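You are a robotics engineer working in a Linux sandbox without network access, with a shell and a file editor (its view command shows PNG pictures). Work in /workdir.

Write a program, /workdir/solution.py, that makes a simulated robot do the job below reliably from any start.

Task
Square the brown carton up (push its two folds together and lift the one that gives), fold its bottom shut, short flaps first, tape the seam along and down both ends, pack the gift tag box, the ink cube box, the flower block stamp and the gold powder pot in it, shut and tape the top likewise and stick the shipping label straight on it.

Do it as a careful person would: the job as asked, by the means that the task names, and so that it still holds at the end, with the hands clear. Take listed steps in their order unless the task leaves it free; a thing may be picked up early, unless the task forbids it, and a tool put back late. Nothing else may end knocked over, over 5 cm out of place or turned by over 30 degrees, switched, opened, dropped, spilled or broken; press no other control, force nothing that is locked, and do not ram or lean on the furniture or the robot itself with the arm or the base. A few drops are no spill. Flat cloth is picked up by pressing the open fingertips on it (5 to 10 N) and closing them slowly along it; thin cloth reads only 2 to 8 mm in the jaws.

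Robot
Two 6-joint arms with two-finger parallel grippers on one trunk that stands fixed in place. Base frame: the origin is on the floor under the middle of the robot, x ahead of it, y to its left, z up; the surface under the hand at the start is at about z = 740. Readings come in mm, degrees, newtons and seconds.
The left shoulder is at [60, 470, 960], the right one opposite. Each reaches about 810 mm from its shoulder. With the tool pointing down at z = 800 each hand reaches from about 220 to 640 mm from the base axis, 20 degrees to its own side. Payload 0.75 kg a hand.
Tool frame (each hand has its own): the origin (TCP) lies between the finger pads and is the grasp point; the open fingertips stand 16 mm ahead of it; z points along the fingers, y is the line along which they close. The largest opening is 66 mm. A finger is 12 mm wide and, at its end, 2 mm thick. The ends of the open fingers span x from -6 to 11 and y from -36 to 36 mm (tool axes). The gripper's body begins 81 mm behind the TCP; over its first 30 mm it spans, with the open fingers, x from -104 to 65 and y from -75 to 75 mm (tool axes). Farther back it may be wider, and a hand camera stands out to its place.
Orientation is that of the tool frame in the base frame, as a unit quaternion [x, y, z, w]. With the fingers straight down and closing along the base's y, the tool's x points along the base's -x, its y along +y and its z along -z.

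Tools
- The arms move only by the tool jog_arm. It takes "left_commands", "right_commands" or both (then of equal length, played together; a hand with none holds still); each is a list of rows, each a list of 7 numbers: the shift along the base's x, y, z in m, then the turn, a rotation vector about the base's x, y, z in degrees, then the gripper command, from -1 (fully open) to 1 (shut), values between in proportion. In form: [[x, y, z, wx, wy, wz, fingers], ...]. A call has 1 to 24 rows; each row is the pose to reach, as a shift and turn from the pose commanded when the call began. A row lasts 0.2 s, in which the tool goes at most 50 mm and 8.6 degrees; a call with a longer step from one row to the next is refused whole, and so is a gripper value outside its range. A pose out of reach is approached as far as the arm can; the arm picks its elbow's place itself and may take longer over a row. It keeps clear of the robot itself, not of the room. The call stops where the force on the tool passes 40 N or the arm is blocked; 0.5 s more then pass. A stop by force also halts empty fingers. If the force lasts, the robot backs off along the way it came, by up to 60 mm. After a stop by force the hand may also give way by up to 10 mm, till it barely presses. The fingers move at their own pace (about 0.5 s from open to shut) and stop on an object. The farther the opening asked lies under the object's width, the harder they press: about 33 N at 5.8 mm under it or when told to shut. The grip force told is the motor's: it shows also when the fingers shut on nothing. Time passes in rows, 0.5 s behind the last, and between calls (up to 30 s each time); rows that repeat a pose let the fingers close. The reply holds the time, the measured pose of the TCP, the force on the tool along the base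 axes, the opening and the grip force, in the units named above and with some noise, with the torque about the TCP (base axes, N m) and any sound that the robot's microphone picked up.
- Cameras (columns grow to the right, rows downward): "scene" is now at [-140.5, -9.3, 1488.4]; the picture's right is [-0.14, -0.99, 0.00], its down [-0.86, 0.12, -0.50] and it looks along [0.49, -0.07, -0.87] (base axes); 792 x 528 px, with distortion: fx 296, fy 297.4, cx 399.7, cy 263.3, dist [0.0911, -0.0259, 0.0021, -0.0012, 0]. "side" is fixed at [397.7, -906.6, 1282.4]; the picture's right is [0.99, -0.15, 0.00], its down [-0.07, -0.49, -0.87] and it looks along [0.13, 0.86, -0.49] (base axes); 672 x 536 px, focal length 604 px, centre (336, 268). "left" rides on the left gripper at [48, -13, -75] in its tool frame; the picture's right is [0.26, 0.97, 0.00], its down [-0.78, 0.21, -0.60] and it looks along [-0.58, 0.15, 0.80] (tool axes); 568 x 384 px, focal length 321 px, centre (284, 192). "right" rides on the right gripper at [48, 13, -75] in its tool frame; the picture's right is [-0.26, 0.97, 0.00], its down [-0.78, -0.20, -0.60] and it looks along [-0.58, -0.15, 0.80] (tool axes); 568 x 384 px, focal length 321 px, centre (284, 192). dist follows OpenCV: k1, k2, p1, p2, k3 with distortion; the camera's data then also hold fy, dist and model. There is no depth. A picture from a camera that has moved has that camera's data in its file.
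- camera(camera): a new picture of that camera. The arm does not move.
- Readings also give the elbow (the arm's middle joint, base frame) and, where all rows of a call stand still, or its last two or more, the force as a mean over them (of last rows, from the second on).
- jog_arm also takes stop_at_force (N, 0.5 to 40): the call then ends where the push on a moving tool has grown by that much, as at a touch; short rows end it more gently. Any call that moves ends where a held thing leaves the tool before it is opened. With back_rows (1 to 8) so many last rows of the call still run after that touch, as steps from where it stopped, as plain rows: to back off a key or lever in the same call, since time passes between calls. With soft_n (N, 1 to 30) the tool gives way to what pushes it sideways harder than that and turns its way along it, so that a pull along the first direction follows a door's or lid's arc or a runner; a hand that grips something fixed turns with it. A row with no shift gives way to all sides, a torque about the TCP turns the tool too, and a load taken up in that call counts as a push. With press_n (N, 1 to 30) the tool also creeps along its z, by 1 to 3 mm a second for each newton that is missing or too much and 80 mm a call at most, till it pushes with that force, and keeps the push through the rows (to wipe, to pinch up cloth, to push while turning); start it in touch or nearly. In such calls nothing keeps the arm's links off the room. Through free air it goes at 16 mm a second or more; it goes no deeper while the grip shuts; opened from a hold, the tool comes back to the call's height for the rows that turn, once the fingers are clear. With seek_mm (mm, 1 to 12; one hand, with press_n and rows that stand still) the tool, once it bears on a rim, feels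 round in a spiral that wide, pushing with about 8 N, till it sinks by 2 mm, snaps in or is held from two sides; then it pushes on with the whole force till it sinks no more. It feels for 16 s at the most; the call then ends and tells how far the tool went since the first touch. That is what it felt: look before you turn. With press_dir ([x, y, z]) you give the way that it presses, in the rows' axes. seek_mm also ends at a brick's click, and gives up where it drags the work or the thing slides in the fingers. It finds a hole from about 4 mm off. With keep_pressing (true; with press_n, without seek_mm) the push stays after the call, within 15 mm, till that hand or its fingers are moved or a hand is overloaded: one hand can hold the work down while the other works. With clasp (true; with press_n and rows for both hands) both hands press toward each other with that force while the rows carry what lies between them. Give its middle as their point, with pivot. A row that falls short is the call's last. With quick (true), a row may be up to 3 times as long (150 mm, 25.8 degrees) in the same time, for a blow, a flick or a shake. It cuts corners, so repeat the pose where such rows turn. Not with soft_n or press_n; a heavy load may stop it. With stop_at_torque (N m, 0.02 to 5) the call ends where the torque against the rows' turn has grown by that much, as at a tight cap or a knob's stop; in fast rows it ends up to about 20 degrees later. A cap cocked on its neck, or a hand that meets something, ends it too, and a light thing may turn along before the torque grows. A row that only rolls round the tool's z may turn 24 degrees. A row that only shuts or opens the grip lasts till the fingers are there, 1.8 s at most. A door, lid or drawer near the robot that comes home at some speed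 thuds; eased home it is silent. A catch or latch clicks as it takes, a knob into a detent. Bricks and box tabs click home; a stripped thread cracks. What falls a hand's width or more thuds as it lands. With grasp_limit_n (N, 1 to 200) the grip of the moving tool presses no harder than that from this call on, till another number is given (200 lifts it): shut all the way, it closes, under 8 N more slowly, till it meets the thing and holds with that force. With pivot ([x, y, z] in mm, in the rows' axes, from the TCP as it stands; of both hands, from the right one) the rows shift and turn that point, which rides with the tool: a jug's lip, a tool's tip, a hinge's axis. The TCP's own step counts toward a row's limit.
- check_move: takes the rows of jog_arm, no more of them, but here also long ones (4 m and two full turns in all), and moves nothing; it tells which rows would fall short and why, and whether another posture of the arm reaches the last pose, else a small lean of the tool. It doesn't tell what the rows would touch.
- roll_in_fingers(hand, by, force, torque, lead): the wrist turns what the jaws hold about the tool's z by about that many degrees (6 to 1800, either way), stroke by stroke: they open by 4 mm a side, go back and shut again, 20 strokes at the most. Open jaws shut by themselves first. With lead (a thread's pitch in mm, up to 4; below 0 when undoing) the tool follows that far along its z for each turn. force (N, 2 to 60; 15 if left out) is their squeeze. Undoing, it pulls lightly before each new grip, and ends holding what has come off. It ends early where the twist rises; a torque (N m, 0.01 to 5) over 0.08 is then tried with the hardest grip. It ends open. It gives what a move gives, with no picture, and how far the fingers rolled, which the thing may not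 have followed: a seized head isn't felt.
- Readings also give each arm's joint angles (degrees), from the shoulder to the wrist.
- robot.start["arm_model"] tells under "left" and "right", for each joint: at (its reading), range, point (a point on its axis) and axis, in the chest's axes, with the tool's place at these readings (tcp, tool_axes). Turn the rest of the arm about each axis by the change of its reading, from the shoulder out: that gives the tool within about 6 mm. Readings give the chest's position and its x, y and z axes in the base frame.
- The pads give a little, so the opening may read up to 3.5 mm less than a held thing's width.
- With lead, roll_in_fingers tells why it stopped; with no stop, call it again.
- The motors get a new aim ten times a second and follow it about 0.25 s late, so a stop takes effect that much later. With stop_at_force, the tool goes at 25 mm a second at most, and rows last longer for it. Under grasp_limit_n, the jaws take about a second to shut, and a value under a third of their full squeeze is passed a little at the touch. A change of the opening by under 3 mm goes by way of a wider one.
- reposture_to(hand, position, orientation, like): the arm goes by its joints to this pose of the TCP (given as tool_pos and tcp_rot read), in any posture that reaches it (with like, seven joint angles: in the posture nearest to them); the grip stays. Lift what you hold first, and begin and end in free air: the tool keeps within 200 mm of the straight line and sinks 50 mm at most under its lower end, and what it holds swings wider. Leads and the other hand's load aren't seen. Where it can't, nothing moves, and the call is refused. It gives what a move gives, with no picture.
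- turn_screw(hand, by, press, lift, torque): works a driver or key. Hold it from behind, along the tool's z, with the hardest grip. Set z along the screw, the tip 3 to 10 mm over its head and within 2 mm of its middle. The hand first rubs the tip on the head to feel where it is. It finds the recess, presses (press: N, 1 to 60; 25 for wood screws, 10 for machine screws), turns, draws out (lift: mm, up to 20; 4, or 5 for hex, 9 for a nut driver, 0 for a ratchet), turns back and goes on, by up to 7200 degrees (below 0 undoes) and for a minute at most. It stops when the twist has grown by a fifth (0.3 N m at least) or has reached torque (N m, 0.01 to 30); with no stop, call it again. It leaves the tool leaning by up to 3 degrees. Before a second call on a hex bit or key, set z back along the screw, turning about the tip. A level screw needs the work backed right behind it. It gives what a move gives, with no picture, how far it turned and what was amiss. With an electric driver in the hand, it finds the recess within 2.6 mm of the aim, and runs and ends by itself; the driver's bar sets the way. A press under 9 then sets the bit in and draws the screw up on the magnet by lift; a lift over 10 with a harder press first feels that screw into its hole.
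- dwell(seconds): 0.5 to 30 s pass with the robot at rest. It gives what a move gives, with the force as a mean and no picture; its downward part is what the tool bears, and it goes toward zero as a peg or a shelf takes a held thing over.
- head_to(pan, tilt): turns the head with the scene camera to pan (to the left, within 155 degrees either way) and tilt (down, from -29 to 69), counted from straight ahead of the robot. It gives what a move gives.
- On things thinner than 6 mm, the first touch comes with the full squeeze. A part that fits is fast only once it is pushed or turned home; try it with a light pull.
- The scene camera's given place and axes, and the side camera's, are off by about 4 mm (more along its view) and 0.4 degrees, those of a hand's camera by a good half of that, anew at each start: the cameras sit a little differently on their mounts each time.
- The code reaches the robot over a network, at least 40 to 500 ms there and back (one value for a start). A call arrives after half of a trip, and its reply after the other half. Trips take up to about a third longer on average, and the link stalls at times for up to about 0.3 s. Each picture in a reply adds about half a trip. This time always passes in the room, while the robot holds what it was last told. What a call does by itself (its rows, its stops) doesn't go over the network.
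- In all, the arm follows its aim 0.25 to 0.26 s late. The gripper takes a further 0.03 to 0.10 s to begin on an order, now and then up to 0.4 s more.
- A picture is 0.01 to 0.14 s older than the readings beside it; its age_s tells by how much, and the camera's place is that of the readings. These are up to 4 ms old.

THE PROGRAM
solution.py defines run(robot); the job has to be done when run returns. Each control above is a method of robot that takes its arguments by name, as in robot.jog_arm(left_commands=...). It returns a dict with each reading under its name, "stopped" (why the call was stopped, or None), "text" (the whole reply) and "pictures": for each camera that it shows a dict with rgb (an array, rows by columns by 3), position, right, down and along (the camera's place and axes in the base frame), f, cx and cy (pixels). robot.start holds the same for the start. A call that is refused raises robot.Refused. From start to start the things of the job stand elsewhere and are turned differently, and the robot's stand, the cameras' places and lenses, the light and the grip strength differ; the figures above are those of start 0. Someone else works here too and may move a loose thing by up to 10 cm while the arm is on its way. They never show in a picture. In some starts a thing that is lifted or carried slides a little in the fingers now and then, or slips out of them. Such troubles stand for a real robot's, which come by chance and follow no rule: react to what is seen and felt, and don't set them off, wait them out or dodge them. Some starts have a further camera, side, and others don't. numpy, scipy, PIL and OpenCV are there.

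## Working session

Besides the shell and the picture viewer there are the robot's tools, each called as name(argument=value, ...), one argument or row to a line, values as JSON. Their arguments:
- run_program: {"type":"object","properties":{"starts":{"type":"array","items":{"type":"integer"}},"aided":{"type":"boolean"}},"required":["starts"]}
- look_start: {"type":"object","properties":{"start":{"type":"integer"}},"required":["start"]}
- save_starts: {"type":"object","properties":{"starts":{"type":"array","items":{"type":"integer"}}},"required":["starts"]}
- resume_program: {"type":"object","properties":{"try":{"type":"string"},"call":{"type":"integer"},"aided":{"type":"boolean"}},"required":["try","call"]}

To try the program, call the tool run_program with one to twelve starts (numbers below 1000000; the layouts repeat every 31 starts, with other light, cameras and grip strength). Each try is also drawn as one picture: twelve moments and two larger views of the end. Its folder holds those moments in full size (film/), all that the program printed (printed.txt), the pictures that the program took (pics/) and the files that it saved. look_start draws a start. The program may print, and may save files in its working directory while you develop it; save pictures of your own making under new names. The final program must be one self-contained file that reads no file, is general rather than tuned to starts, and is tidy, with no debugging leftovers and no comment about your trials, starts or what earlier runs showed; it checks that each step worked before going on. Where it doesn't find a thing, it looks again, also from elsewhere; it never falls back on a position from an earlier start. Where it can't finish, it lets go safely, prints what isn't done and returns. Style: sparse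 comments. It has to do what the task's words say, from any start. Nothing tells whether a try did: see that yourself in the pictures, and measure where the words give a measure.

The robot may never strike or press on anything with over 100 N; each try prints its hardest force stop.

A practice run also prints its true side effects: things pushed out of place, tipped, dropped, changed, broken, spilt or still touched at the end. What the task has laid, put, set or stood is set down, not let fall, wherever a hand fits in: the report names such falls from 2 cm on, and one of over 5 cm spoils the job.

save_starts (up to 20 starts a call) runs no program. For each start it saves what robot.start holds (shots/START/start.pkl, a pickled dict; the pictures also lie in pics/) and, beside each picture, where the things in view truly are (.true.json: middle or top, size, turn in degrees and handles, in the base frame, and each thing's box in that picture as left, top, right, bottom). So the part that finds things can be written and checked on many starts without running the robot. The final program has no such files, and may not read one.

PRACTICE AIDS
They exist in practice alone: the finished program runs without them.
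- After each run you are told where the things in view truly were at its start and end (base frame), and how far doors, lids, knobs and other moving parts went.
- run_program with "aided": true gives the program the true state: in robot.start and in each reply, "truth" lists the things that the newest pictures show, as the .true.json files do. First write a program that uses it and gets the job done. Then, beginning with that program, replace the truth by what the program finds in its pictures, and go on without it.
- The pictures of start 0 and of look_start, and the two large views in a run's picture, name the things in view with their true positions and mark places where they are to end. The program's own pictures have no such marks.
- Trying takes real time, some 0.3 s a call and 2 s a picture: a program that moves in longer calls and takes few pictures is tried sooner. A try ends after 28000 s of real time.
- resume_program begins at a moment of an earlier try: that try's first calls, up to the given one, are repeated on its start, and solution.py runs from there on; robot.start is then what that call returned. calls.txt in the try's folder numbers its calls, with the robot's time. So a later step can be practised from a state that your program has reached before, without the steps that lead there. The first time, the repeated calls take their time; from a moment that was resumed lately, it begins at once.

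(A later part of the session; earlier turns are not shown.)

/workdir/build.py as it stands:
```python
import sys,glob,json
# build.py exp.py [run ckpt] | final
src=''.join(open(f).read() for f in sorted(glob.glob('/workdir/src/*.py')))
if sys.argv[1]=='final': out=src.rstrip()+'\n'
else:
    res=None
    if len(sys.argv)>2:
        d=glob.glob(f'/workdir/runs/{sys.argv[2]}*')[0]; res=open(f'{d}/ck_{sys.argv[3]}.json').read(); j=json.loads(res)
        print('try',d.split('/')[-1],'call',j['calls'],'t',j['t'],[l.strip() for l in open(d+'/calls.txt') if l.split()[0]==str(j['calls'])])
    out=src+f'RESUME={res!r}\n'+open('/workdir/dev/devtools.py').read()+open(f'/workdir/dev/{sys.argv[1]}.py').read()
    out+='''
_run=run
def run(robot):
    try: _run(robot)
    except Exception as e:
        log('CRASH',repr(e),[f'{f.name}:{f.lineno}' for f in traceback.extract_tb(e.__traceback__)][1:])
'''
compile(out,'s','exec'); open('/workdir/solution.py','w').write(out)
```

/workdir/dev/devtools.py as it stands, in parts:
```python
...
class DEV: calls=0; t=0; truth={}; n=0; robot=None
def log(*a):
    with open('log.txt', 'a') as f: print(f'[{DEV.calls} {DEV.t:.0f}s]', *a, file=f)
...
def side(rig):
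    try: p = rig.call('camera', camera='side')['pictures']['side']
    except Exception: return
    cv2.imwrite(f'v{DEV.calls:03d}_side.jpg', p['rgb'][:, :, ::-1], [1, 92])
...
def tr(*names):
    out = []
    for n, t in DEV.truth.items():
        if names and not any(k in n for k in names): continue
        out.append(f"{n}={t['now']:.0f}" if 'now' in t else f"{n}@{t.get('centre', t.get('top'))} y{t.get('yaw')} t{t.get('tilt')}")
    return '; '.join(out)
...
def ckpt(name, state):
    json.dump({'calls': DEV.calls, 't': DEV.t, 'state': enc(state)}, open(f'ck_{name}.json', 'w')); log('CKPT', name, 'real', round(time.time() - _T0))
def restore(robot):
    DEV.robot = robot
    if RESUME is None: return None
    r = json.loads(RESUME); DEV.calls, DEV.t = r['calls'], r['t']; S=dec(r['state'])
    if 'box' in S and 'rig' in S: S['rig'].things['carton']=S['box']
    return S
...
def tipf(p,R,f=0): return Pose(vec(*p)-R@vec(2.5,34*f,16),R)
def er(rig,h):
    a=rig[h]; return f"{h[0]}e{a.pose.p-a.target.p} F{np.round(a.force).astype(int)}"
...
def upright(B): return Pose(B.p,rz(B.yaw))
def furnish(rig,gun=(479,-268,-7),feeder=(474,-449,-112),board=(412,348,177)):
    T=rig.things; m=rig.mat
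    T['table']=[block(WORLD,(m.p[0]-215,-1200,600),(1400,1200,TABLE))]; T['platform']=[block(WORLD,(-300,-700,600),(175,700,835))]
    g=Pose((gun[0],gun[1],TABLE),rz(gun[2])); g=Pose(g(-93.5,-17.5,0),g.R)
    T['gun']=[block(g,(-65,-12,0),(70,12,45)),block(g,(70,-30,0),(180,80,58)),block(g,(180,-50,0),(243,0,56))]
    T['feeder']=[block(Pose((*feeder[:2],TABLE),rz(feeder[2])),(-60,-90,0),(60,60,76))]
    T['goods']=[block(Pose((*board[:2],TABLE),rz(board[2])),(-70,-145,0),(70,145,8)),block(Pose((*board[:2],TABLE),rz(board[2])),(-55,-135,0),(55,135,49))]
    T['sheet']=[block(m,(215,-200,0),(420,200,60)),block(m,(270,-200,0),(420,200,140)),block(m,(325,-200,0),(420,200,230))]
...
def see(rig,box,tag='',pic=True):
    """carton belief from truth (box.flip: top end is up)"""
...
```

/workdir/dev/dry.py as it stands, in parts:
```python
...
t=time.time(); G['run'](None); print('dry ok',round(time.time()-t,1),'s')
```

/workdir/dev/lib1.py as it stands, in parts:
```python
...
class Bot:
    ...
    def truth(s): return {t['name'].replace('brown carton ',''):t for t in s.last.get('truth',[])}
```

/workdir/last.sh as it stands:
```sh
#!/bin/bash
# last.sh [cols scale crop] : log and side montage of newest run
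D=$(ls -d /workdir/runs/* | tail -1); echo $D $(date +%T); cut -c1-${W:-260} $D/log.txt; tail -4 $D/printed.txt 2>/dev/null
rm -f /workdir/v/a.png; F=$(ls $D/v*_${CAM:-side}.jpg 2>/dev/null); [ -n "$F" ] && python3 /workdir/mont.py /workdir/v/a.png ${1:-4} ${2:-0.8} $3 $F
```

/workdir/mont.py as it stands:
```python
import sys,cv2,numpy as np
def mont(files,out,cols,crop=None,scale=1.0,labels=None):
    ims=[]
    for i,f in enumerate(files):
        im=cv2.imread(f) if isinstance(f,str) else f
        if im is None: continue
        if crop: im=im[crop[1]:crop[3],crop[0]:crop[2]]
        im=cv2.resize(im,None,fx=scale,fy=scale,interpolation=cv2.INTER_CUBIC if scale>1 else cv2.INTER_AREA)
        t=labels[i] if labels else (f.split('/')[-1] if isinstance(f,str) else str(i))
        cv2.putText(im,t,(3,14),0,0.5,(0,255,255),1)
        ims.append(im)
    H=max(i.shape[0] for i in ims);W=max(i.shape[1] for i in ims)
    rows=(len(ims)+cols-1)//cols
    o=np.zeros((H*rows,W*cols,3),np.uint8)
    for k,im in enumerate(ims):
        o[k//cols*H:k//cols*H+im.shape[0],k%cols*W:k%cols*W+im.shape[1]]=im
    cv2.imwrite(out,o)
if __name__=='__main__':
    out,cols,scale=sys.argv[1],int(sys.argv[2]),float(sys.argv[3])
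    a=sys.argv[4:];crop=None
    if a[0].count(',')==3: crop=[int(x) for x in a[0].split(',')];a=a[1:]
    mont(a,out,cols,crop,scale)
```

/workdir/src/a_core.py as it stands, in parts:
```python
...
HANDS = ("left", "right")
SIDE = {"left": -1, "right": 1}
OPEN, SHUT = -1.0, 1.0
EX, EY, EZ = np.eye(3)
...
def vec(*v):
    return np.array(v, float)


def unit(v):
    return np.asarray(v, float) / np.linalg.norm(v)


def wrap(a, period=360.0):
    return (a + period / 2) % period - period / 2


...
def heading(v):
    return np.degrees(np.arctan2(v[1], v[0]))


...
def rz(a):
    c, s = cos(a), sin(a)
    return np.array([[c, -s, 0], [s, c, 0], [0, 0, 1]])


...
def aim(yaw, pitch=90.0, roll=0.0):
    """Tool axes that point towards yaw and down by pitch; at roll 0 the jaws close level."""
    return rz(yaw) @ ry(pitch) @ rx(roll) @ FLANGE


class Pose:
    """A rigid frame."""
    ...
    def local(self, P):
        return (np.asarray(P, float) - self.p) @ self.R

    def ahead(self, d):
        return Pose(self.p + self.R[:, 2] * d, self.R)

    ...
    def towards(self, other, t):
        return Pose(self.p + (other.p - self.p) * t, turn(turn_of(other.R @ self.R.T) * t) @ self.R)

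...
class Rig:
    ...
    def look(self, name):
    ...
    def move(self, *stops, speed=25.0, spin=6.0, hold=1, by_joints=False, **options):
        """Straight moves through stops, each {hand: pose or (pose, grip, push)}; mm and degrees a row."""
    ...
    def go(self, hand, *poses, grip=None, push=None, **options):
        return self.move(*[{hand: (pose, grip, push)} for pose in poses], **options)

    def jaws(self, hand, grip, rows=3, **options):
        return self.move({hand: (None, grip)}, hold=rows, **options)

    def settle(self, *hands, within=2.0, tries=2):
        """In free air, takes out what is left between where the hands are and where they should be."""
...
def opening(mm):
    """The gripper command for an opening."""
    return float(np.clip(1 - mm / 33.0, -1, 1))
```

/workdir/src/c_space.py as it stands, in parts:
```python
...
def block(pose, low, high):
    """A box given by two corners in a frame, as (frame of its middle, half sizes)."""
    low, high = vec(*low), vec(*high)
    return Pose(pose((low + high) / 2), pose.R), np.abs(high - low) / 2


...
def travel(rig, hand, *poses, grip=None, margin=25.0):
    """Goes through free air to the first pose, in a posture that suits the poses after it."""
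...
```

View /workdir/v/a.png

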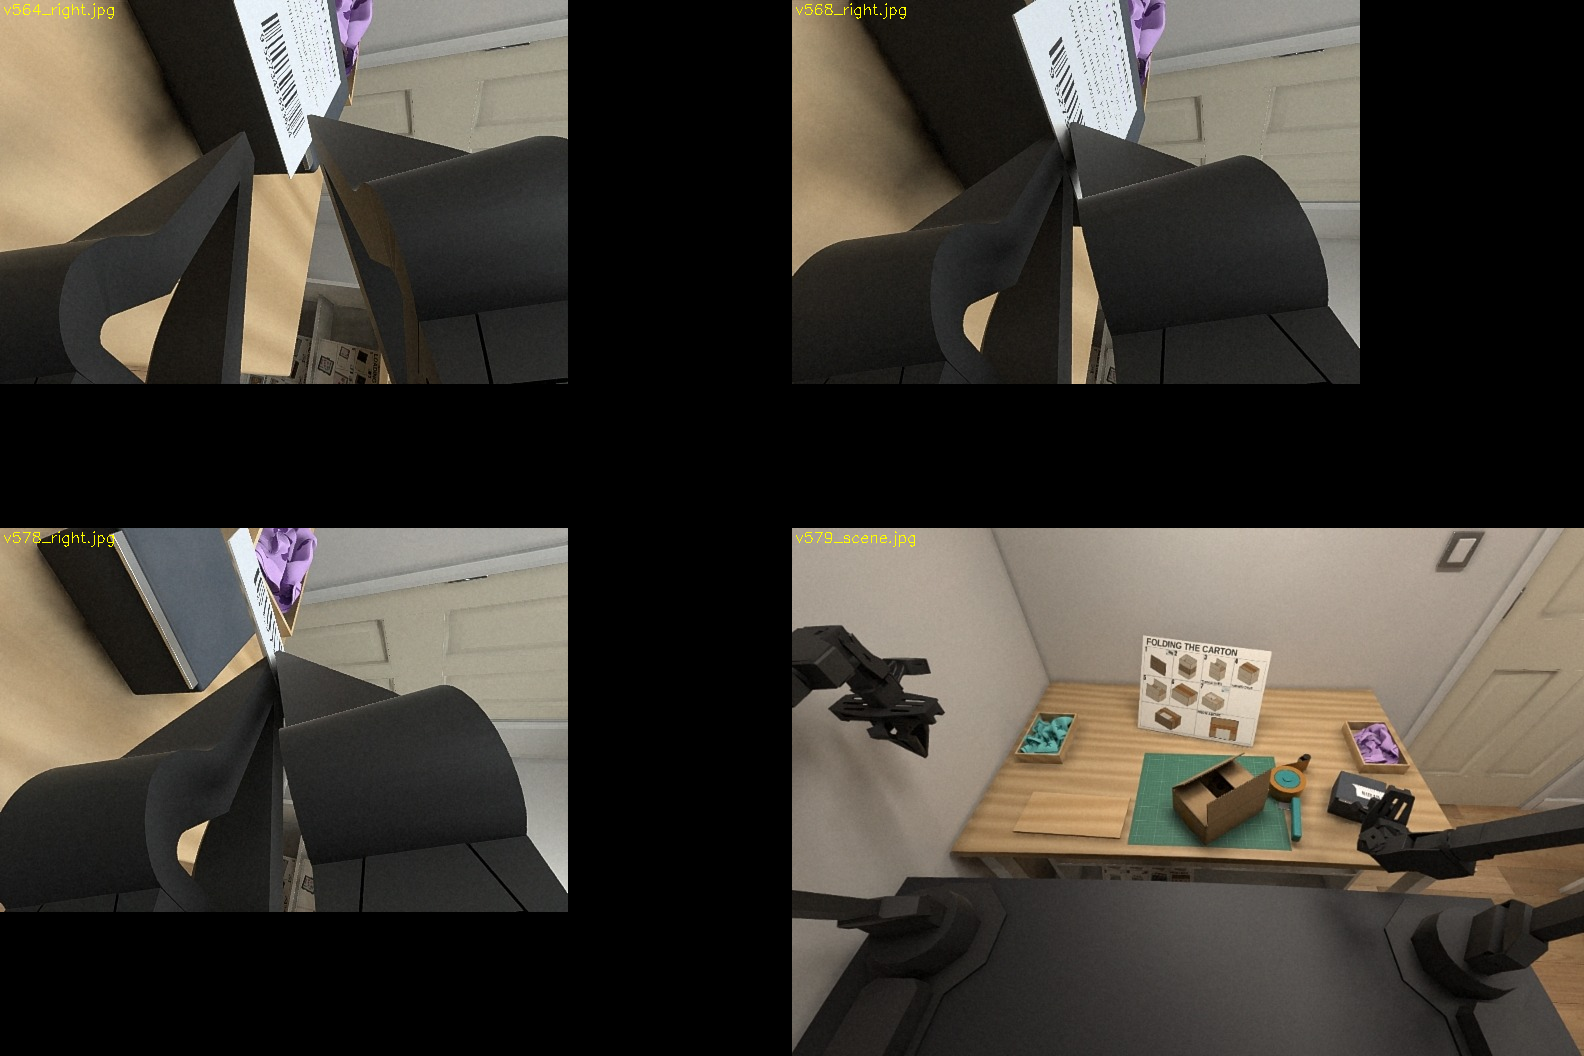

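```bash
cd /workdir && cat > dev/f30.py <<'EOF'
def run(robot):
    S=restore(robot); rig=S['rig']; L=rig['left']; R=rig['right']; box=S['box']; furnish(rig,(482,-267,-8))
    U=upright(box.pose); D=vec(108.5,-78.5,0); log(U.p,U.yaw)
    def hands(B,tilt,gap):
        out={}
        for h in HANDS:
            s=SIDE[h]; d=-s*unit([1,-1,0]); out[h]=B@tipf(s*D+d*(33-gap)-EZ*0,aim(heading(d),tilt,0))
        return out
    def stop(B,tilt,f):
        P=hands(B,tilt,0); return {h:(P[h],None,-B.R@unit(D)*SIDE[h]*f) for h in HANDS}
    V=Pose((430,10,861),rz(-80)); path=[U.towards(V,t)+EZ*4 for t in (0,.33,.66,1)]
    for h in HANDS: travel(rig,h,hands(U,35,55)[h],*[hands(B,35,0)[h] for B in path],grip=OPEN)
    rig.move(hands(U,35,12),speed=10); rig.settle(*HANDS); rig.move(stop(U,35,9),speed=4)
    rig.move(*[stop(B,35,9) for B in path],stop(V,35,9),speed=12); rig.move(hands(V,35,55),speed=8); box.pose=V; see(rig,box)
    U=upright(box.pose)@Pose((0,0,49.5),rz(180))
    Lb=Pose((450,-440,815),rz(-22)); rig.things['feeder']=[block(Lb,(-33,-60,-75),(85,60,0))]
    K=Lb@tipf((-42,0,-1),aim(0,20,90))
    travel(rig,'right',K.ahead(-45),K,grip=opening(22),margin=10); rig.settle('right',within=1)
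    rig.go('right',K,speed=8); rig.jaws('right',SHUT)
    rig.go('right',*[K+Lb.R@vec(*p) for p in ((-8,0,12),(-25,0,35),(-50,0,70),(-60,0,110))],speed=10)
    R.cargo=np.array([(x,-0.35*(z-16),z,14) for x in (-25,0,27) for z in (25,50,75,100)],float)
    A=lambda s,z,p: U@tipf((s,0,z),aim(0,p,90))
    travel(rig,'right',A(-18,100,20),A(-42,3,30)); rig.settle('right',within=1)
    H=lambda s,z: U@tipf((s,0,z),aim(180,55,0))
    travel(rig,'left',H(100,80),H(0,0),grip=opening(40))
    ckpt('over',S); side(rig); rig.look('left'); log(tr('label'))
    for p in ((-18,68,20),(-20,55,20),(-30,40,22),(-38,20,26),(-42,4,30)):
        rig.go('right',A(*p),speed=6); side(rig); log(p,[(U.local(t['centre']),wrap(t['yaw']-U.yaw+90,180),t['tilt']) for n,t in DEV.truth.items() if n=='shipping label'],er(rig,'right'))
    rig.look('left')
    rig.go('left',H(35,20)); rig.go('left',H(35,1),push=-EZ*10,speed=5); rig.go('left',H(0,1),push=-EZ*10,speed=5); side(rig); log(tr('label'))
    rig.go('right',A(-40,8,30),grip=opening(12),hold=3); side(rig)
    rig.go('right',A(-75,8,30),speed=4); side(rig); rig.look('left'); rig.go('right',A(-140,50,30)); side(rig); log(tr('label'))
    rig.go('left',H(-50,1),push=-EZ*10,speed=5); rig.go('left',H(-30,60)); rig.go('left',H(100,120),grip=OPEN); side(rig); rig.look('left'); rig.look('scene')
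    log([(U.local(t['centre']),wrap(t['yaw']-U.yaw+90,180),t) for n,t in DEV.truth.items() if n=='shipping label'])
EOF
python3 build.py f30 051 home; python3 dev/dry.py
```

```text
try 051_start1 call 291 t 444.7 ['291 445.4 s camera']
[486.6 -42.2 861. ] -40.12880250870731
  run:1071 r:room 30 q4 4 step 7
  run:1078 r:feeder 11
  run:1078 r:feeder 8
  run:1082 r:room 15 q4 4 step 7
CKPT over

  run:1087 r:carton -2
(-18, 68, 20) [] re[-0.  0.  0.] F[ 6  4 -6]
  run:1087 r:carton -15
(-20, 55, 20) [] re[-0.  0.  0.] F[ 6  4 -6]
  run:1087 r:carton -15
(-30, 40, 22) [] re[-0.  0.  0.] F[ 6  4 -6]
  run:1087 r:carton -14
(-38, 20, 26) [] re[-0.  0.  0.] F[ 6  4 -6]
  run:1087 r:carton -15
(-42, 4, 30) [] re[0. 0. 0.] F[ 6  4 -6]

  run:1090 r:carton -13
  run:1091 r:carton -13
  run:1091 r:carton -14

[]
dry ok 0.5 s
```

resume_program(
  try="051_start1",
  call=291,
  aided=true,
)

```text
start 1: the program ran to its end; ended at 543 s after 53 calls; force stops 0; side effects: none; picture: runs/057_start1/film.png
truly, at the start (base frame, mm): brown carton middle [486.0, 75.0, 742.0], turned -84.0 degrees; gift tag box middle [414.0, 386.0, 763.0], turned 177.0 degrees; brown carton inside top [446.0, 71.0, 818.0], turned -84.0 degrees; ink cube box middle [417.0, 456.0, 761.0], turned 177.0 degrees; flower block stamp middle [410.0, 312.0, 761.0], turned 177.0 degrees; gold powder pot middle [407.0, 240.0, 768.0], turned 177.0 degrees; shipping label middle [450.0, -440.0, 815.0], turned -112.0 degrees; brown carton back bottom flap middle [417.0, -82.0, 751.0], turned to 0.0 degrees (shut 90.0, open 0.0); brown carton right bottom flap middle [424.0, -112.0, 744.0], turned to -0.0 degrees (shut 90.0, open 0.0); brown carton front bottom flap middle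 [402.0, 67.0, 742.0], turned to 0.0 degrees (shut 90.0, open 0.0); brown carton left bottom flap middle [403.0, 97.0, 748.0], turned to 0.0 degrees (shut 90.0, open 0.0); brown carton back wall middle [500.0, -74.0, 751.0], turned to 178.0 degrees (shut 90.0, open 0.0); brown carton right wall middle [503.0, -104.0, 744.0], turned to 2.0 degrees (shut 90.0, open 0.0); brown carton left wall middle [483.0, 105.0, 748.0], turned to 2.0 degrees (shut 90.0, open 0.0); brown carton back top flap middle [584.0, -66.0, 751.0], turned to 0.0 degrees (shut 90.0, open 0.0); order board middle [412.0, 348.0, 744.0], turned 177.0 degrees
truly, at the end (base frame, mm): brown carton middle [360.0, -58.0, 861.0], turned -77.0 degrees; gift tag box middle [414.0, 386.0, 763.0], turned 177.0 degrees; brown carton inside top [435.0, -41.0, 901.0], turned -77.0 degrees; ink cube box middle [417.0, 456.0, 761.0], turned 177.0 degrees; flower block stamp middle [410.0, 312.0, 761.0], turned 177.0 degrees; gold powder pot middle [407.0, 240.0, 768.0], turned 177.0 degrees; shipping label middle [431.0, -41.0, 909.0], turned 12.0 degrees; brown carton right bottom flap middle [453.0, -111.0, 903.0], turned to 89.9 degrees (shut 90.0, open 0.0); brown carton right wall middle [460.0, -148.0, 861.0], turned to 87.4 degrees (shut 90.0, open 0.0); brown carton back bottom flap middle [474.0, -38.0, 907.0], turned to 90.2 degrees (shut 90.0, open 0.0); brown carton front bottom flap middle [398.0, -50.0, 907.0], turned to 90.2 degrees (shut 90.0, open 0.0); brown carton back wall middle [511.0, -30.0, 861.0], turned to 92.6 degrees (shut 90.0, open 0.0); brown carton left bottom flap middle [419.0, 23.0, 903.0], turned to 89.9 degrees (shut 90.0, open 0.0); brown carton right top flap middle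 [460.0, -148.0, 782.0], turned to -0.0 degrees (shut 90.0, open 0.0); brown carton left wall middle [412.0, 60.0, 861.0], turned to 87.4 degrees (shut 90.0, open 0.0); brown carton front top flap middle [361.0, -58.0, 778.0], turned to 0.3 degrees (shut 90.0, open 0.0)
truly, parts that move: brown carton back bottom flap turns from 90 (shut) to 0 (open) degrees: 0 at the start, 0 to 90.3 on the way, 90.2 at the end; brown carton right bottom flap turns from 90 (shut) to 0 (open) degrees: -0 at the start, -0 to 90 on the way, 89.9 at the end; brown carton front bottom flap turns from 90 (shut) to 0 (open) degrees: 0 at the start, 0 to 90.3 on the way, 90.2 at the end; brown carton left bottom flap turns from 90 (shut) to 0 (open) degrees: 0 at the start, 0 to 90 on the way, 89.9 at the end; brown carton back wall turns from 90 (shut) to 0 (open) degrees: 178 at the start, 92.6 to 178 on the way, 92.6 at the end; brown carton right wall turns from 90 (shut) to 0 (open) degrees: 2 at the start, 2 to 87.4 on the way, 87.4 at the end; brown carton left wall turns from 90 (shut) to 0 (open) degrees: 2 at the start, 2 to 87.4 on the way, 87.4 at the end; brown carton back top flap turns from 90 (shut) to 0 (open) degrees: 0 at the start, -0.3 to 0.5 on the way, -0.3 at the end
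```

```bash
cd /workdir && W=400 ./last.sh 4 1 130,40,520,330; D=$(ls -d runs/* | tail -1); python3 mont.py v/b.png 3 0.8 $D/v*_left.jpg $(ls $D/v*_scene.jpg | tail -1)
```

```text
/workdir/runs/057_start1 20:48:38
[291 445s] [486.6 -42.2 861. ] -40.12880250870731
[302 472s]  th87 B[90 90 90 90] T[0 -0 ? ? box [423.    7.  861.2] y-78 [0.0, 0.0, 1.0] | le[ 0.8 -0.6 -0.4] F[-14   4   0] re[-2.5 -4.  -3.4] F[ 5  5 -4]
[314 509s] CKPT over real 166
[316 509s] shipping label@[418.0, 24.0, 983.0] y12.0 t35
[318 512s] (-18, 68, 20) [(array([17.1,  3.4, 42.3]), np.float64(-0.3362128519546843), 35)] re[-0.3 -3.5 -1.1] F[1 1 4]
[320 514s] (-20, 55, 20) [(array([16.1,  3.6, 30.3]), np.float64(-0.3362128519546843), 35)] re[-1.1 -1.9 -0.3] F[ 2 -1  3]
[322 516s] (-30, 40, 22) [(array([12.2,  4.5, 21.3]), np.float64(-0.3362128519546843), 25)] re[-2.3 -0.7 -0.8] F[ 1 -1  2]
[324 518s] (-38, 20, 26) [(array([ 6. ,  3.8, 11.3]), np.float64(-0.3362128519546843), 13)] re[-1.5 -1.2 -0.6] F[0 1 3]
[326 520s] (-42, 4, 30) [(array([4.3, 1.1, 7.3]), np.float64(-0.3362128519546843), 2)] re[0.6 0.8 6. ] F[-6 -6  7]
[331 527s] shipping label@[424.0, 10.0, 918.0] y12.0 t0
[338 534s] shipping label@[423.0, 6.0, 910.0] y12.0 t0
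[344 541s] [(array([-48.6,   2.4,  -1.7]), np.float64(-0.3362128519546843), {'name': 'shipping label', 'centre': [431.0, -41.0, 909.0], 'size': [76.0, 114.0, 0.0], 'yaw': 12.0, 'tilt': 0, 'foot_top_z': [909.0, 909.0]})]
```

View /workdir/v/a.png

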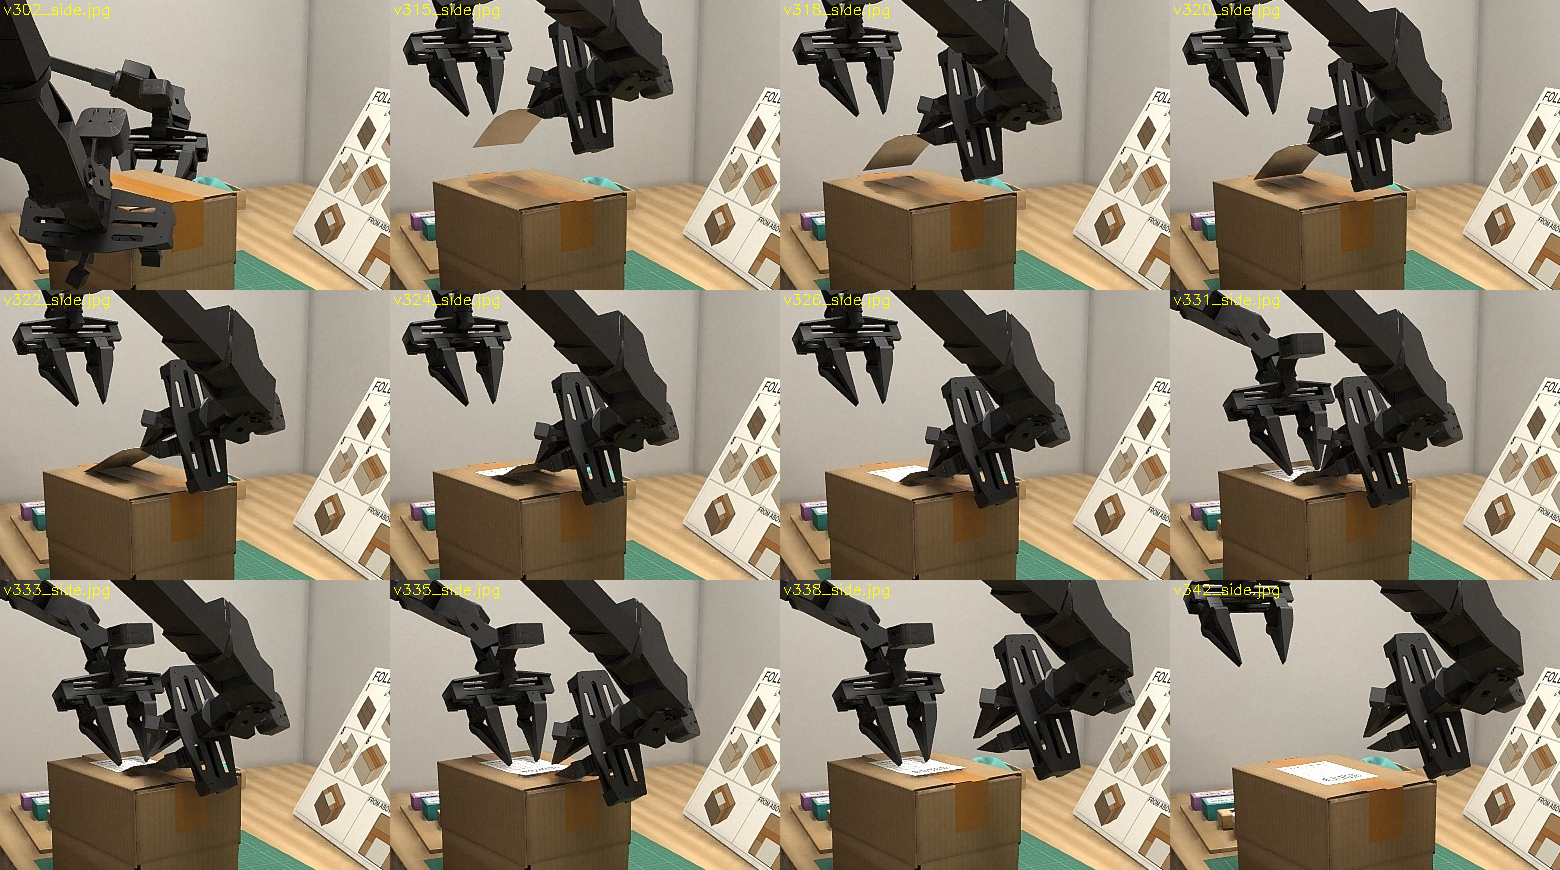

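View /workdir/v/b.png

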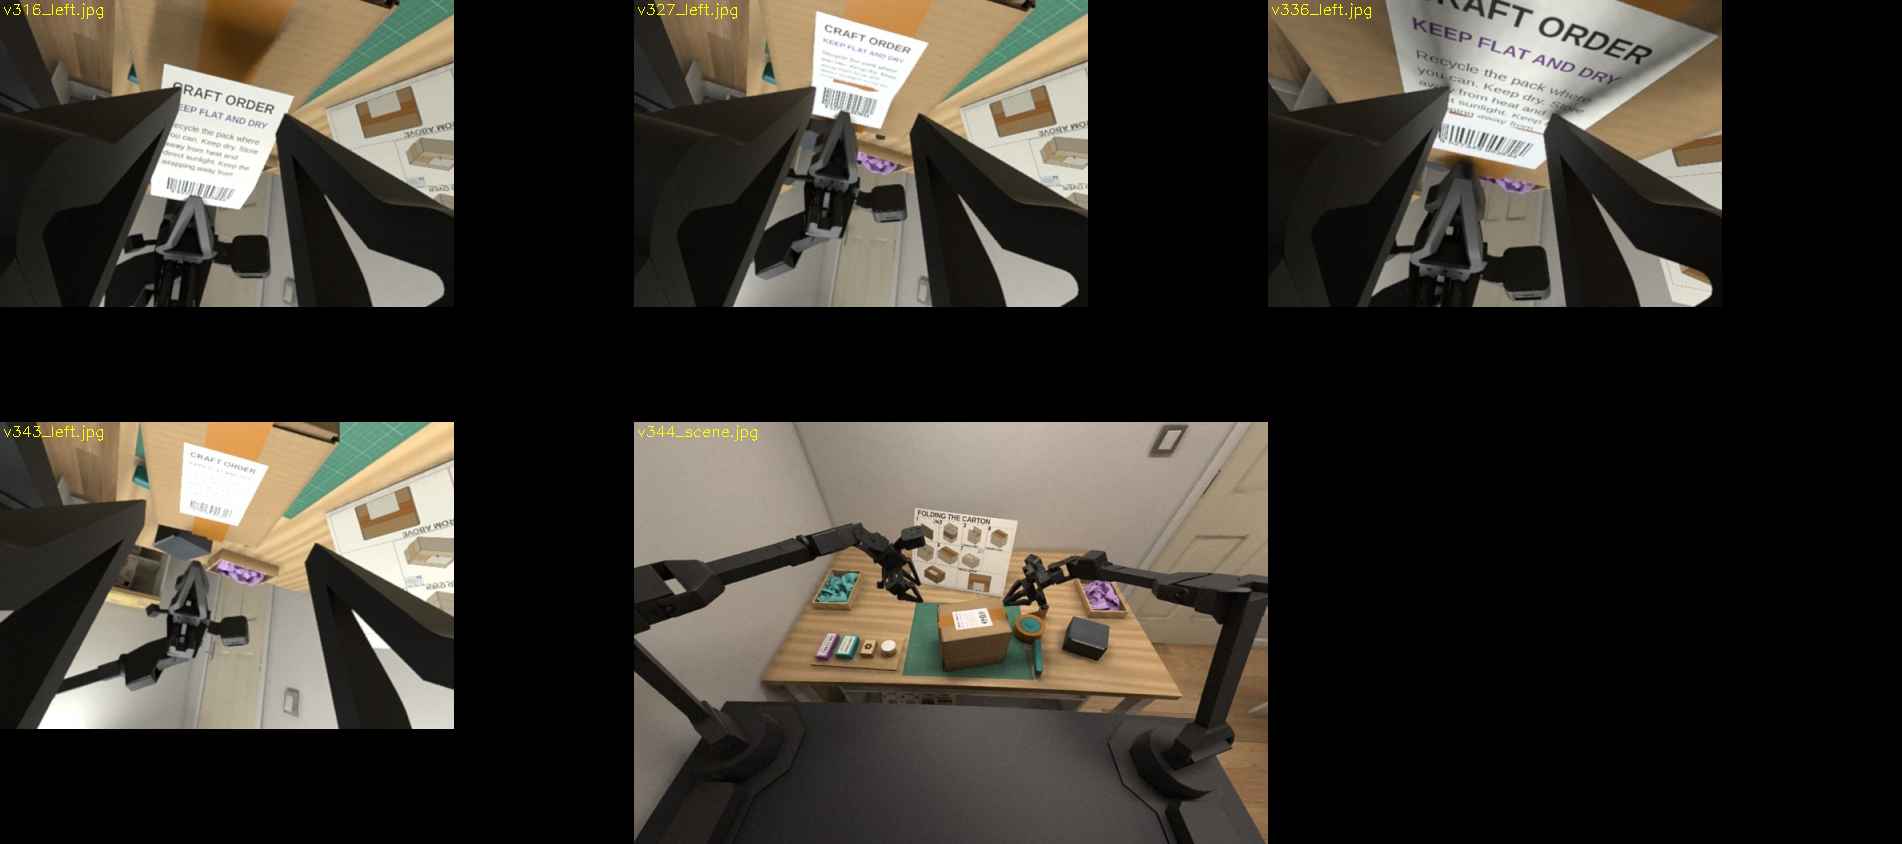

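```bash
cd /workdir && for r in 024 025 026 027 028 029 030 031 032; do echo "== $r"; cut -c1-190 runs/$r*/log.txt | head -14; done 2>/dev/null | head -120; cat dev/f5.py; python3 mont.py v/a.png 4 1 130,170,520,400 runs/028*/v*_side.jpg runs/029*/v*_side.jpg
```

```text
== 024
[33 52s] [399.9 190.1 778.4]
[37 59s] [369.3  27.9 768.9]
[41 65s] [ 441.3 -204.6  778.4]
[45 71s] [336.  -36.  749.3]
== 025
[37 60s]  th2 B[0 -0 0 0] T[0 ? ? 0]  | le[-4.4 -3.4  0.9] F[ 1 -1  5] re[-0.9  0.5  4.9] F[ 0  2 11]
[40 64s]  th2 B[0 -0 0 0] T[0 ? ? 0]  | le[-3.2 -3.1  1.5] F[-6 10  4] re[ 0.7  0.2 -0.7] F[-10 -14   5]
[40 64s] CKPT push real 19
[42 66s] (10, 72, 80) th2 B[0 -0 0 0] T[0 0 ? ?]  | le[-5.  -3.7  1.7] F[ 8  3 -6] re[-1.1  0.  -3.4] F[ 0 -8 -6]
[44 69s] (10, 68, 72) th2 B[0 -0 0 0] T[0 0 ? ?]  | le[-4.6 -3.6  2.9] F[ 6  3 -6] re[-2.2  0.5 -4.9] F[13 -1 -4]
[46 71s] (10, 76, 76) th2 B[0 -0 0 0] T[0 0 ? ?]  | le[-2.2 -3.9  3.1] F[-9 13  2] re[ 0.6  0.2 -3.4] F[ -7 -12   3]
[48 74s] (10, 66, 84) th2 B[0 -0 0 0] T[0 0 ? ?]  | le[-3.1 -3.8  3.2] F[ 9  3 -5] re[ 0.3 -0.6 -2.5] F[ -8 -14   2]
[50 76s] (15, 72, 80) th2 B[0 -0 0 0] T[0 0 ? ?]  | le[-3.  -3.   1.1] F[-10  19   2] re[-0.4  0.7 -4. ] F[14 -5 -3]
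[52 78s] (15, 68, 72) th2 B[0 -0 0 0] T[0 0 ? ?]  | le[-5.8 -4.2  1.6] F[ 7  8 -7] re[-2.7  0.6 -4.2] F[13 -7 -3]
[54 81s] (15, 76, 76) th2 B[0 -0 0 0] T[0 0 ? ?]  | le[-3.2 -3.8  2. ] F[-11  18   2] re[ 0.1  0.5 -1. ] F[ -4 -17   2]
[56 84s] (15, 66, 84) th2 B[0 -0 0 0] T[0 0 ? ?]  | le[-3.4 -4.   2.8] F[ 6  8 -6] re[-0.5 -0.7 -1.4] F[-10 -20   3]
[58 86s] (20, 72, 80) th2 B[0 -0 0 0] T[0 0 ? ?]  | le[-2.3 -2.4  0.9] F[-12  24   1] re[-1.2  1.  -3.7] F[ 14 -11  -3]
[60 88s] (20, 68, 72) th2 B[0 -0 0 0] T[0 0 ? ?]  | le[-4.4 -3.8  1.6] F[ 7 12 -5] re[-2.8  0.6 -5.5] F[ 14 -11  -4]
[62 90s] (20, 76, 76) th2 B[0 -0 -0 0] T[0 0 ? ?]  | le[-1.1 -4.7  1.1] F[-10  24   1] re[-0.7 -0.9 -2.8] F[ -8 -23   2]
== 026
[42 66s] 18 th2 B[0 -0 0 0] T[0 0 ? ?]  | le[-3.9 -3.8  1.9] F[ 8 10 -2] re[ 0.5 -2.6 -4.4] F[  2 -18  -5]
[44 68s] 23 th2 B[0 -0 0 0] T[0 0 ? ?]  | le[-3.9 -3.5  2. ] F[ 4 17 -5] re[ 0.4 -2.3 -3.3] F[  6 -19  -4]
[46 70s] 27 th2 B[0 -0 0 0] T[0 0 ? ?]  | le[-3.7 -2.9  2.2] F[ 5 19 -6] re[ 1.8 -1.7 -0.4] F[  4 -24  -1]
[48 72s] 31 th2 B[0 -0 0 0] T[0 0 ? ?]  | le[-3.5 -3.   2.5] F[-3 27 -5] re[ 2.2 -1.8  0.1] F[  6 -26  -1]
[50 74s]  th2 B[0 -0 0 0] T[0 0 ? ?]  | le[2.7 9.6 2.9] F[-10  21   7] re[ 5.5 -9.5 -1.5] F[  3 -10  -2]
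[51 76s]   text: stops so far: 1, the hardest at 40 N
[51 76s]   text: stopped in row 4 (left hand): the force on the tool passed its limit at 40 N (the readings are from after the stop); the commanded pose is now the measured one
[52 76s]  th2 B[0 -0 0 ?] T[0 0 ? ?] [498, 49, 776] y-84 t19 | le[ 0.1 -0.5  0.5] F[-2  0  3] re[-0.2 -0.1  0.1] F[3 1 2]
[53 78s]   text: stops so far: 2, the hardest at 40 N
[53 78s]   text: stopped in row 5 (left hand): the force on the tool passed its limit at 40 N (the readings are from after the stop); the commanded pose is now the measured one
[54 78s]  th2 B[0 -0 0 0] T[-0 0 ? ?]  | le[-0.5 -0.1  0.1] F[-4  2  4] re[-0.  -0.3  0.6] F[6 3 1]
[55 82s]   text: stops so far: 2, the hardest at 40 N
[56 82s]  th2 B[0 -0 0 0] T[-0 0 ? ?]  | le[-0.2 -2.8  3. ] F[ 9 -7 -3] re[-1.2  7.4  6.7] F[8 7 7]
[57 84s]   text: stops so far: 2, the hardest at 40 N
== 027
[39 62s]  th2 B[0 -0 0 0] T[? ? 0 0]  | le[-0.2  0.2 -0.1] F[ 1 -4 -5] re[ 0.4 -0.3 -0.6] F[2 2 4]
[41 64s]  th2 B[0 -0 0 0] T[? ? 0 0]  | le[1.2 0.7 1.3] F[-3  7  3] re[ 0.2 -0.5 -1. ] F[2 2 4]
[44 66s]  th2 B[0 -0 0 0] T[? ? ? 0] [490, 75, 742] y-86 t0 | le[0.6 0.8 1.9] F[-6  6  3] re[-0.  -0.5 -1.2] F[1 2 4]
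[47 69s]  th2 B[0 -0 -0 0] T[? ? ? 0] [491, 75, 742] y-86 t0 | le[0.2 1.5 0.7] F[-4  6 12] re[-0.1 -0.7 -1.5] F[0 1 4]
[48 69s] front bottom flap=-0; left bottom flap=0; right bottom flap=-0; back bottom flap=0
[50 72s]  th2 B[0 -0 -0 0] T[? ? ? 0] [491, 75, 742] y-86 t0 | le[0.4 1.3 0.7] F[-5  6 12] re[ 2.7 -3.8 -0.3] F[-10  -7   3]
[52 74s] 10 th2 B[0 -0 -0 0] T[? ? ? 0] [491, 76, 742] y-85 t0 | le[0.9 1.  0.6] F[-3  6 12] re[ 2.1 -3.3 -0.9] F[ 0  0 -5]
== 028
[41 65s]  th2 B[0 -0 -0 0] T[? ? 0 0]  | le[-0.4  0.9  0.4] F[-5  9 16] re[-0.9 -0.9 -1.6] F[-3 -1  1]
[43 67s]  th2 B[0 -0 -0 0] T[? ? 0 0]  | le[-0.2  0.9  0.3] F[-5  8 16] re[1.7 0.7 1.1] F[ -8 -11   3]
[45 69s] 10 th12 B[0 1 -0 -0] T[? -0 ? 0]  | le[0.5 1.  0.5] F[-5  8 16] re[2.5 1.3 1.2] F[ 5 -2 -7]
[47 72s] 20 th21 B[0 1 -0 -0] T[? -0 ? 0]  | le[0.6 0.9 0.5] F[-5  7 16] re[ 1.7  0.7 -1.6] F[ 2 -4 -6]
[49 74s] 30 th32 B[0 2 0 -0] T[? -0 ? ?] [489, 76, 742] y-85 t1 | le[0.7 0.9 0.5] F[-5  7 16] re[0.8 2.9 0.6] F[ 2 -3 -6]
[51 76s] 45 th47 B[0 3 1 -0] T[? -0 ? 0] [489, 76, 743] y-85 t1 | le[0.7 0.9 0.5] F[-4  8 17] re[-1.3  2.9 -0.2] F[ 0 -3 -6]
[51 76s] CKPT pin real 33
[53 81s]  th15 B[0 1 -0 -0] T[? -0 0 ?]  | le[0.8 0.7 0.5] F[-6  6 16] re[ 1.3 -1.7 -0.2] F[ 0  0 -5]
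[55 83s]  th14 B[0 1 -0 -0] T[? -0 ? 0]  | le[0.7 2.9 1.3] F[ 2 -7 -4] re[ 2.1 -1.3  0.9] F[ 2  1 -4]
[56 83s] right wall=14; back wall=166; left wall=14
[56 83s] CKPT free real 44
== 029
[59 88s]  th14 B[0 1 -0 -0] T[? -0 ? 0]  | le[ 1.9 -0.5 -0.4] F[-4  5 14] re[ 0.2 -3.3 -1.2] F[1 1 4]
[62 93s]  th47 B[0 1 1 0] T[? -0 ? 0] [487, 79, 742] y-84 t1 | le[ 2.4 -0.4 -0.3] F[-2  4 14] re[-0.5  3.9  2. ] F[ 6  0 -5]
[64 96s]  th? B[0 -1 -0 1] T[? -0 0 0] [488, 81, 742] y-83 t0 | le[ 2.6 -0.5 -0.3] F[-2  2 13] re[-0.4  2.8  3.7] F[-11 -12   1]
[66 98s]  th? B[0 -1 0 1] T[? -0 0 0] [488, 81, 742] y-83 t0 | le[ 2.8 -0.5 -0.4] F[-2  2 14] re[-1.8  4.8  8.2] F[ 2  0 17]
[66 98s] CKPT sq real 63
[68 101s]  th? B[0 -1 0 1] T[? -0 0 0] [488, 81, 742] y-83 t0 | le[0.  1.6 3.4] F[ 2 -8 -5] re[-1.9  4.8  8.3] F[ 2 -1 17]
== 030
[67 102s] best left 25 [ 17.  -13.4 152.6 -67.8 -39.9  41.9]
[71 108s]  th92 B[0 -1 ? 1] T[? -0 ? 0] [488, 81, 742] y-83 t0 | le[ 1.7 -1.2  1. ] F[-4  2  5] re[-2.1  4.9  8.5] F[ 2 -1 17]
[71 108s] CKPT ready real 41
[74 110s]  th92 B[14 -1 0 1] T[0 -0 ? 0] [488, 81, 742] y-83 t0 | le[3.2 5.5 1.1] F[-2  7  5] re[-2.1  4.8  8.5] F[ 0 -2 18]
[77 113s]  th92 B[44 -1 0 1] T[0 -0 ? 0] [488, 81, 742] y-83 t0 | le[ 2.2  2.7 -0.4] F[-5  7  6] re[-2.   4.6  8.4] F[ 1 -3 17]
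[80 115s]  th92 B[66 -1 0 1] T[? -0 ? 0] [488, 81, 742] y-83 t0 | le[-0.8  2.8 -0.6] F[-4  6  6] re[-1.9  4.5  8.5] F[ 1 -2 16]
[83 117s]  th92 B[85 -1 0 1] T[? -0 ? 0] [488, 81, 742] y-83 t0 | le[-1.2  0.5 -0.3] F[-6  7  4] re[-1.9  4.5  8.5] F[ 1 -1 16]
[86 120s]  th92 B[101 -1 0 1] T[? -0 ? 0] [488, 81, 742] y-83 t0 | le[-1.7 -1.9 -0.4] F[-5  5  4] re[-1.9  4.5  8.5] F[ 2 -1 17]
[86 120s] CKPT in real 65
[89 122s]  th92 B[53 -1 0 0] T[? -0 ? 0] [488, 81, 742] y-83 t0 | le[0.1 3.2 0.7] F[ 3 -5 -6] re[-2.   4.7  8.5] F[ 1 -2 16]
[92 129s]  th92 B[53 -1 0 0] T[? -0 ? 0] [488, 81, 742] y-83 t0 | le[-0.2  3.5  2. ] F[ 2 -2 -4] re[-2.   4.7  8.5] F[ 1 -2 15]
== 031
[89 122s]  th92 B[109 -1 0 1] T[0 -0 ? 0] [488, 81, 742] y-83 t0 | le[-2.3 -3.6 -0.6] F[-4  3  4] re[-1.9  4.6  8.5] F[ 1 -1 17]
[92 124s]  th87 B[84 -1 0 1] T[0 -0 ? 0] [506, 85, 742] y-96 t0 | le[-0.5 -1.5 -0.4] F[-3  3  4] re[0.4 0.9 2.2] F[-1  0 -5]
[95 129s]  th87 B[84 -1 0 1] T[0 -0 ? 0] [507, 85, 742] y-97 t0 | le[-0.  -1.5 -0.2] F[-2  3  2] re[ 0.3 -0.8 -3.3] F[ 4  4 -4]
[98 131s]  th87 B[84 -1 0 1] T[0 -0 ? 0] [507, 85, 742] y-97 t0 | le[-1.   1.5  0.3] F[ 4 -5 -6] re[ 0.5 -1.1 -2. ] F[ 5  4 -3]
[101 134s]  th87 B[84 -1 0 1] T[? -0 ? 0] [507, 85, 742] y-97 t0 | le[0.  1.1 1.1] F[ 2 -4 -6] re[ 0.4 -1.2 -0.7] F[ 5  4 -2]
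[104 156s]  th87 B[84 -1 0 1] T[? -0 ? 0] [507, 85, 742] y-97 t0 | le[-0.8  1.7  4.1] F[ 0 -2 -4] re[ 0.8 -2.1  5.6] F[ 5  2 -1]
[104 156s] CKPT lock real 75
== 032
[108 160s]  th87 B[84 -1 0 1] T[? ? ? 0 box [506.5  81.1 818.8] y-97 [-0.99, 0.12, -0.0] | le[-0.7  1.9  4.2] F[ 0 -1 -3] re[ 1.3  0.2 -0.9] F[7 0 2]
[108 160s] best left 14 [ 42.8  29.2 143.8  -8.9 -83.1 -88.9]
[108 160s] best left 2 [ 42.8  29.2 143.8 171.1  83.1 -88.9]
[114 170s]  th87 B[84 -1 0 1] T[0 ? ? 0 box [506.5  81.4 818.6] y-97 [-0.99, 0.11, -0.0] | le[ 1.5 -1.5 -0.6] F[-2  2  6] re[-1.9 -0.7 -1.4] F[6 0 0]
[117 172s]  th87 B[84 -1 0 1] T[0 ? ? 0 box [502.2  79.  842.5] y-97 [-0.99, 0.13, 0.03] | le[-0.2 -2.8  0.6] F[ 3 -4 -9] re[-2.1 -0.6 -1.4] F[5 0 0]
[120 175s]  th87 B[83 -1 0 1] T[? -0 ? 0 box [485.7  48.1 899.2] y-95 [-0.7, 0.07, 0.71] | le[ 1.5 -1.3 -1.2] F[-7  4 -2] re[-2.3 -0.9 -1.2] F[4 0 0]
[123 179s]  th87 B[83 -1 0 -2] T[0 ? ? 0 box [466.   19.3 877.2] y-91 [-0.04, 0.01, 1.0] | le[-0.2  0.3 -0.2] F[-14  10  -4] re[-2.6 -0.9 -1. ] F[ 4 -1  0]
[126 181s]  th87 B[83 -1 0 -0] T[0 ? ? 0 box [467.5  21.  863.7] y-91 [-0.02, 0.01, 1.0] | le[1.7 1.6 4.4] F[ 17 -11   2] re[-2.7 -0.8 -0.9] F[ 3 -1  0]
[129 184s]  th87 B[83 -1 0 -0] T[0 ? ? 0 box [468.5  20.4 861.2] y-91 [-0.0, -0.0, 1.0] | le[1.5 1.7 4.5] F[ 7 -4 -2] re[-2.8 -1.  -0.7] F[3 0 0]
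[132 187s]  th87 B[83 -1 0 -0] T[0 ? 0 0 box [468.1  20.6 861.3] y-91 [0.0, -0.0, 1.0] | le[-1.6  0.1  2.1] F[10 -4  1] re[-3.  -0.7 -0.3] F[ 4 -1  0]
[132 187s] CKPT up real 98
def run(robot):
    S=restore(robot); rig=S['rig']; F=S['F']
    edge=lambda p,R: Pose(vec(*p)-R@vec(-3.5,0,16),R)
    def both(a,s,lp,rp,f,gap=0):
        u=F.R@unit([210+150*cos(a),0,150*sin(a)])
        return {'left':(F@edge((-105+s-gap,0,2),aim(0,lp)),None,u*f),'right':(F@edge((105+s+150*cos(a)+gap,0,150*sin(a)),aim(180,rp)),None,-u*f)}
    for f in (18,23,27,31):
        rig.move(both(11,0,73,80,f),speed=5,spin=2,hold=2); shot(rig,f)
        if DEV.truth['left wall']['now']>4: break
    rig.move(both(25,10,73,78,10),both(40,30,70,76,7),speed=10); shot(rig)
    rig.move(both(55,55,62,76,6),speed=10); shot(rig)
    rig.move(both(70,80,50,76,6),speed=10); shot(rig)
    rig.move(both(45,80,60,76,3),both(22,80,70,76,0),both(20,80,70,76,0,15),speed=14); shot(rig)
    rig.move({h:rig[h].target+EZ*90 for h in HANDS}); shot(rig); rig.look('scene'); log(tr('wall','brown'))
    ckpt('free',S)
```

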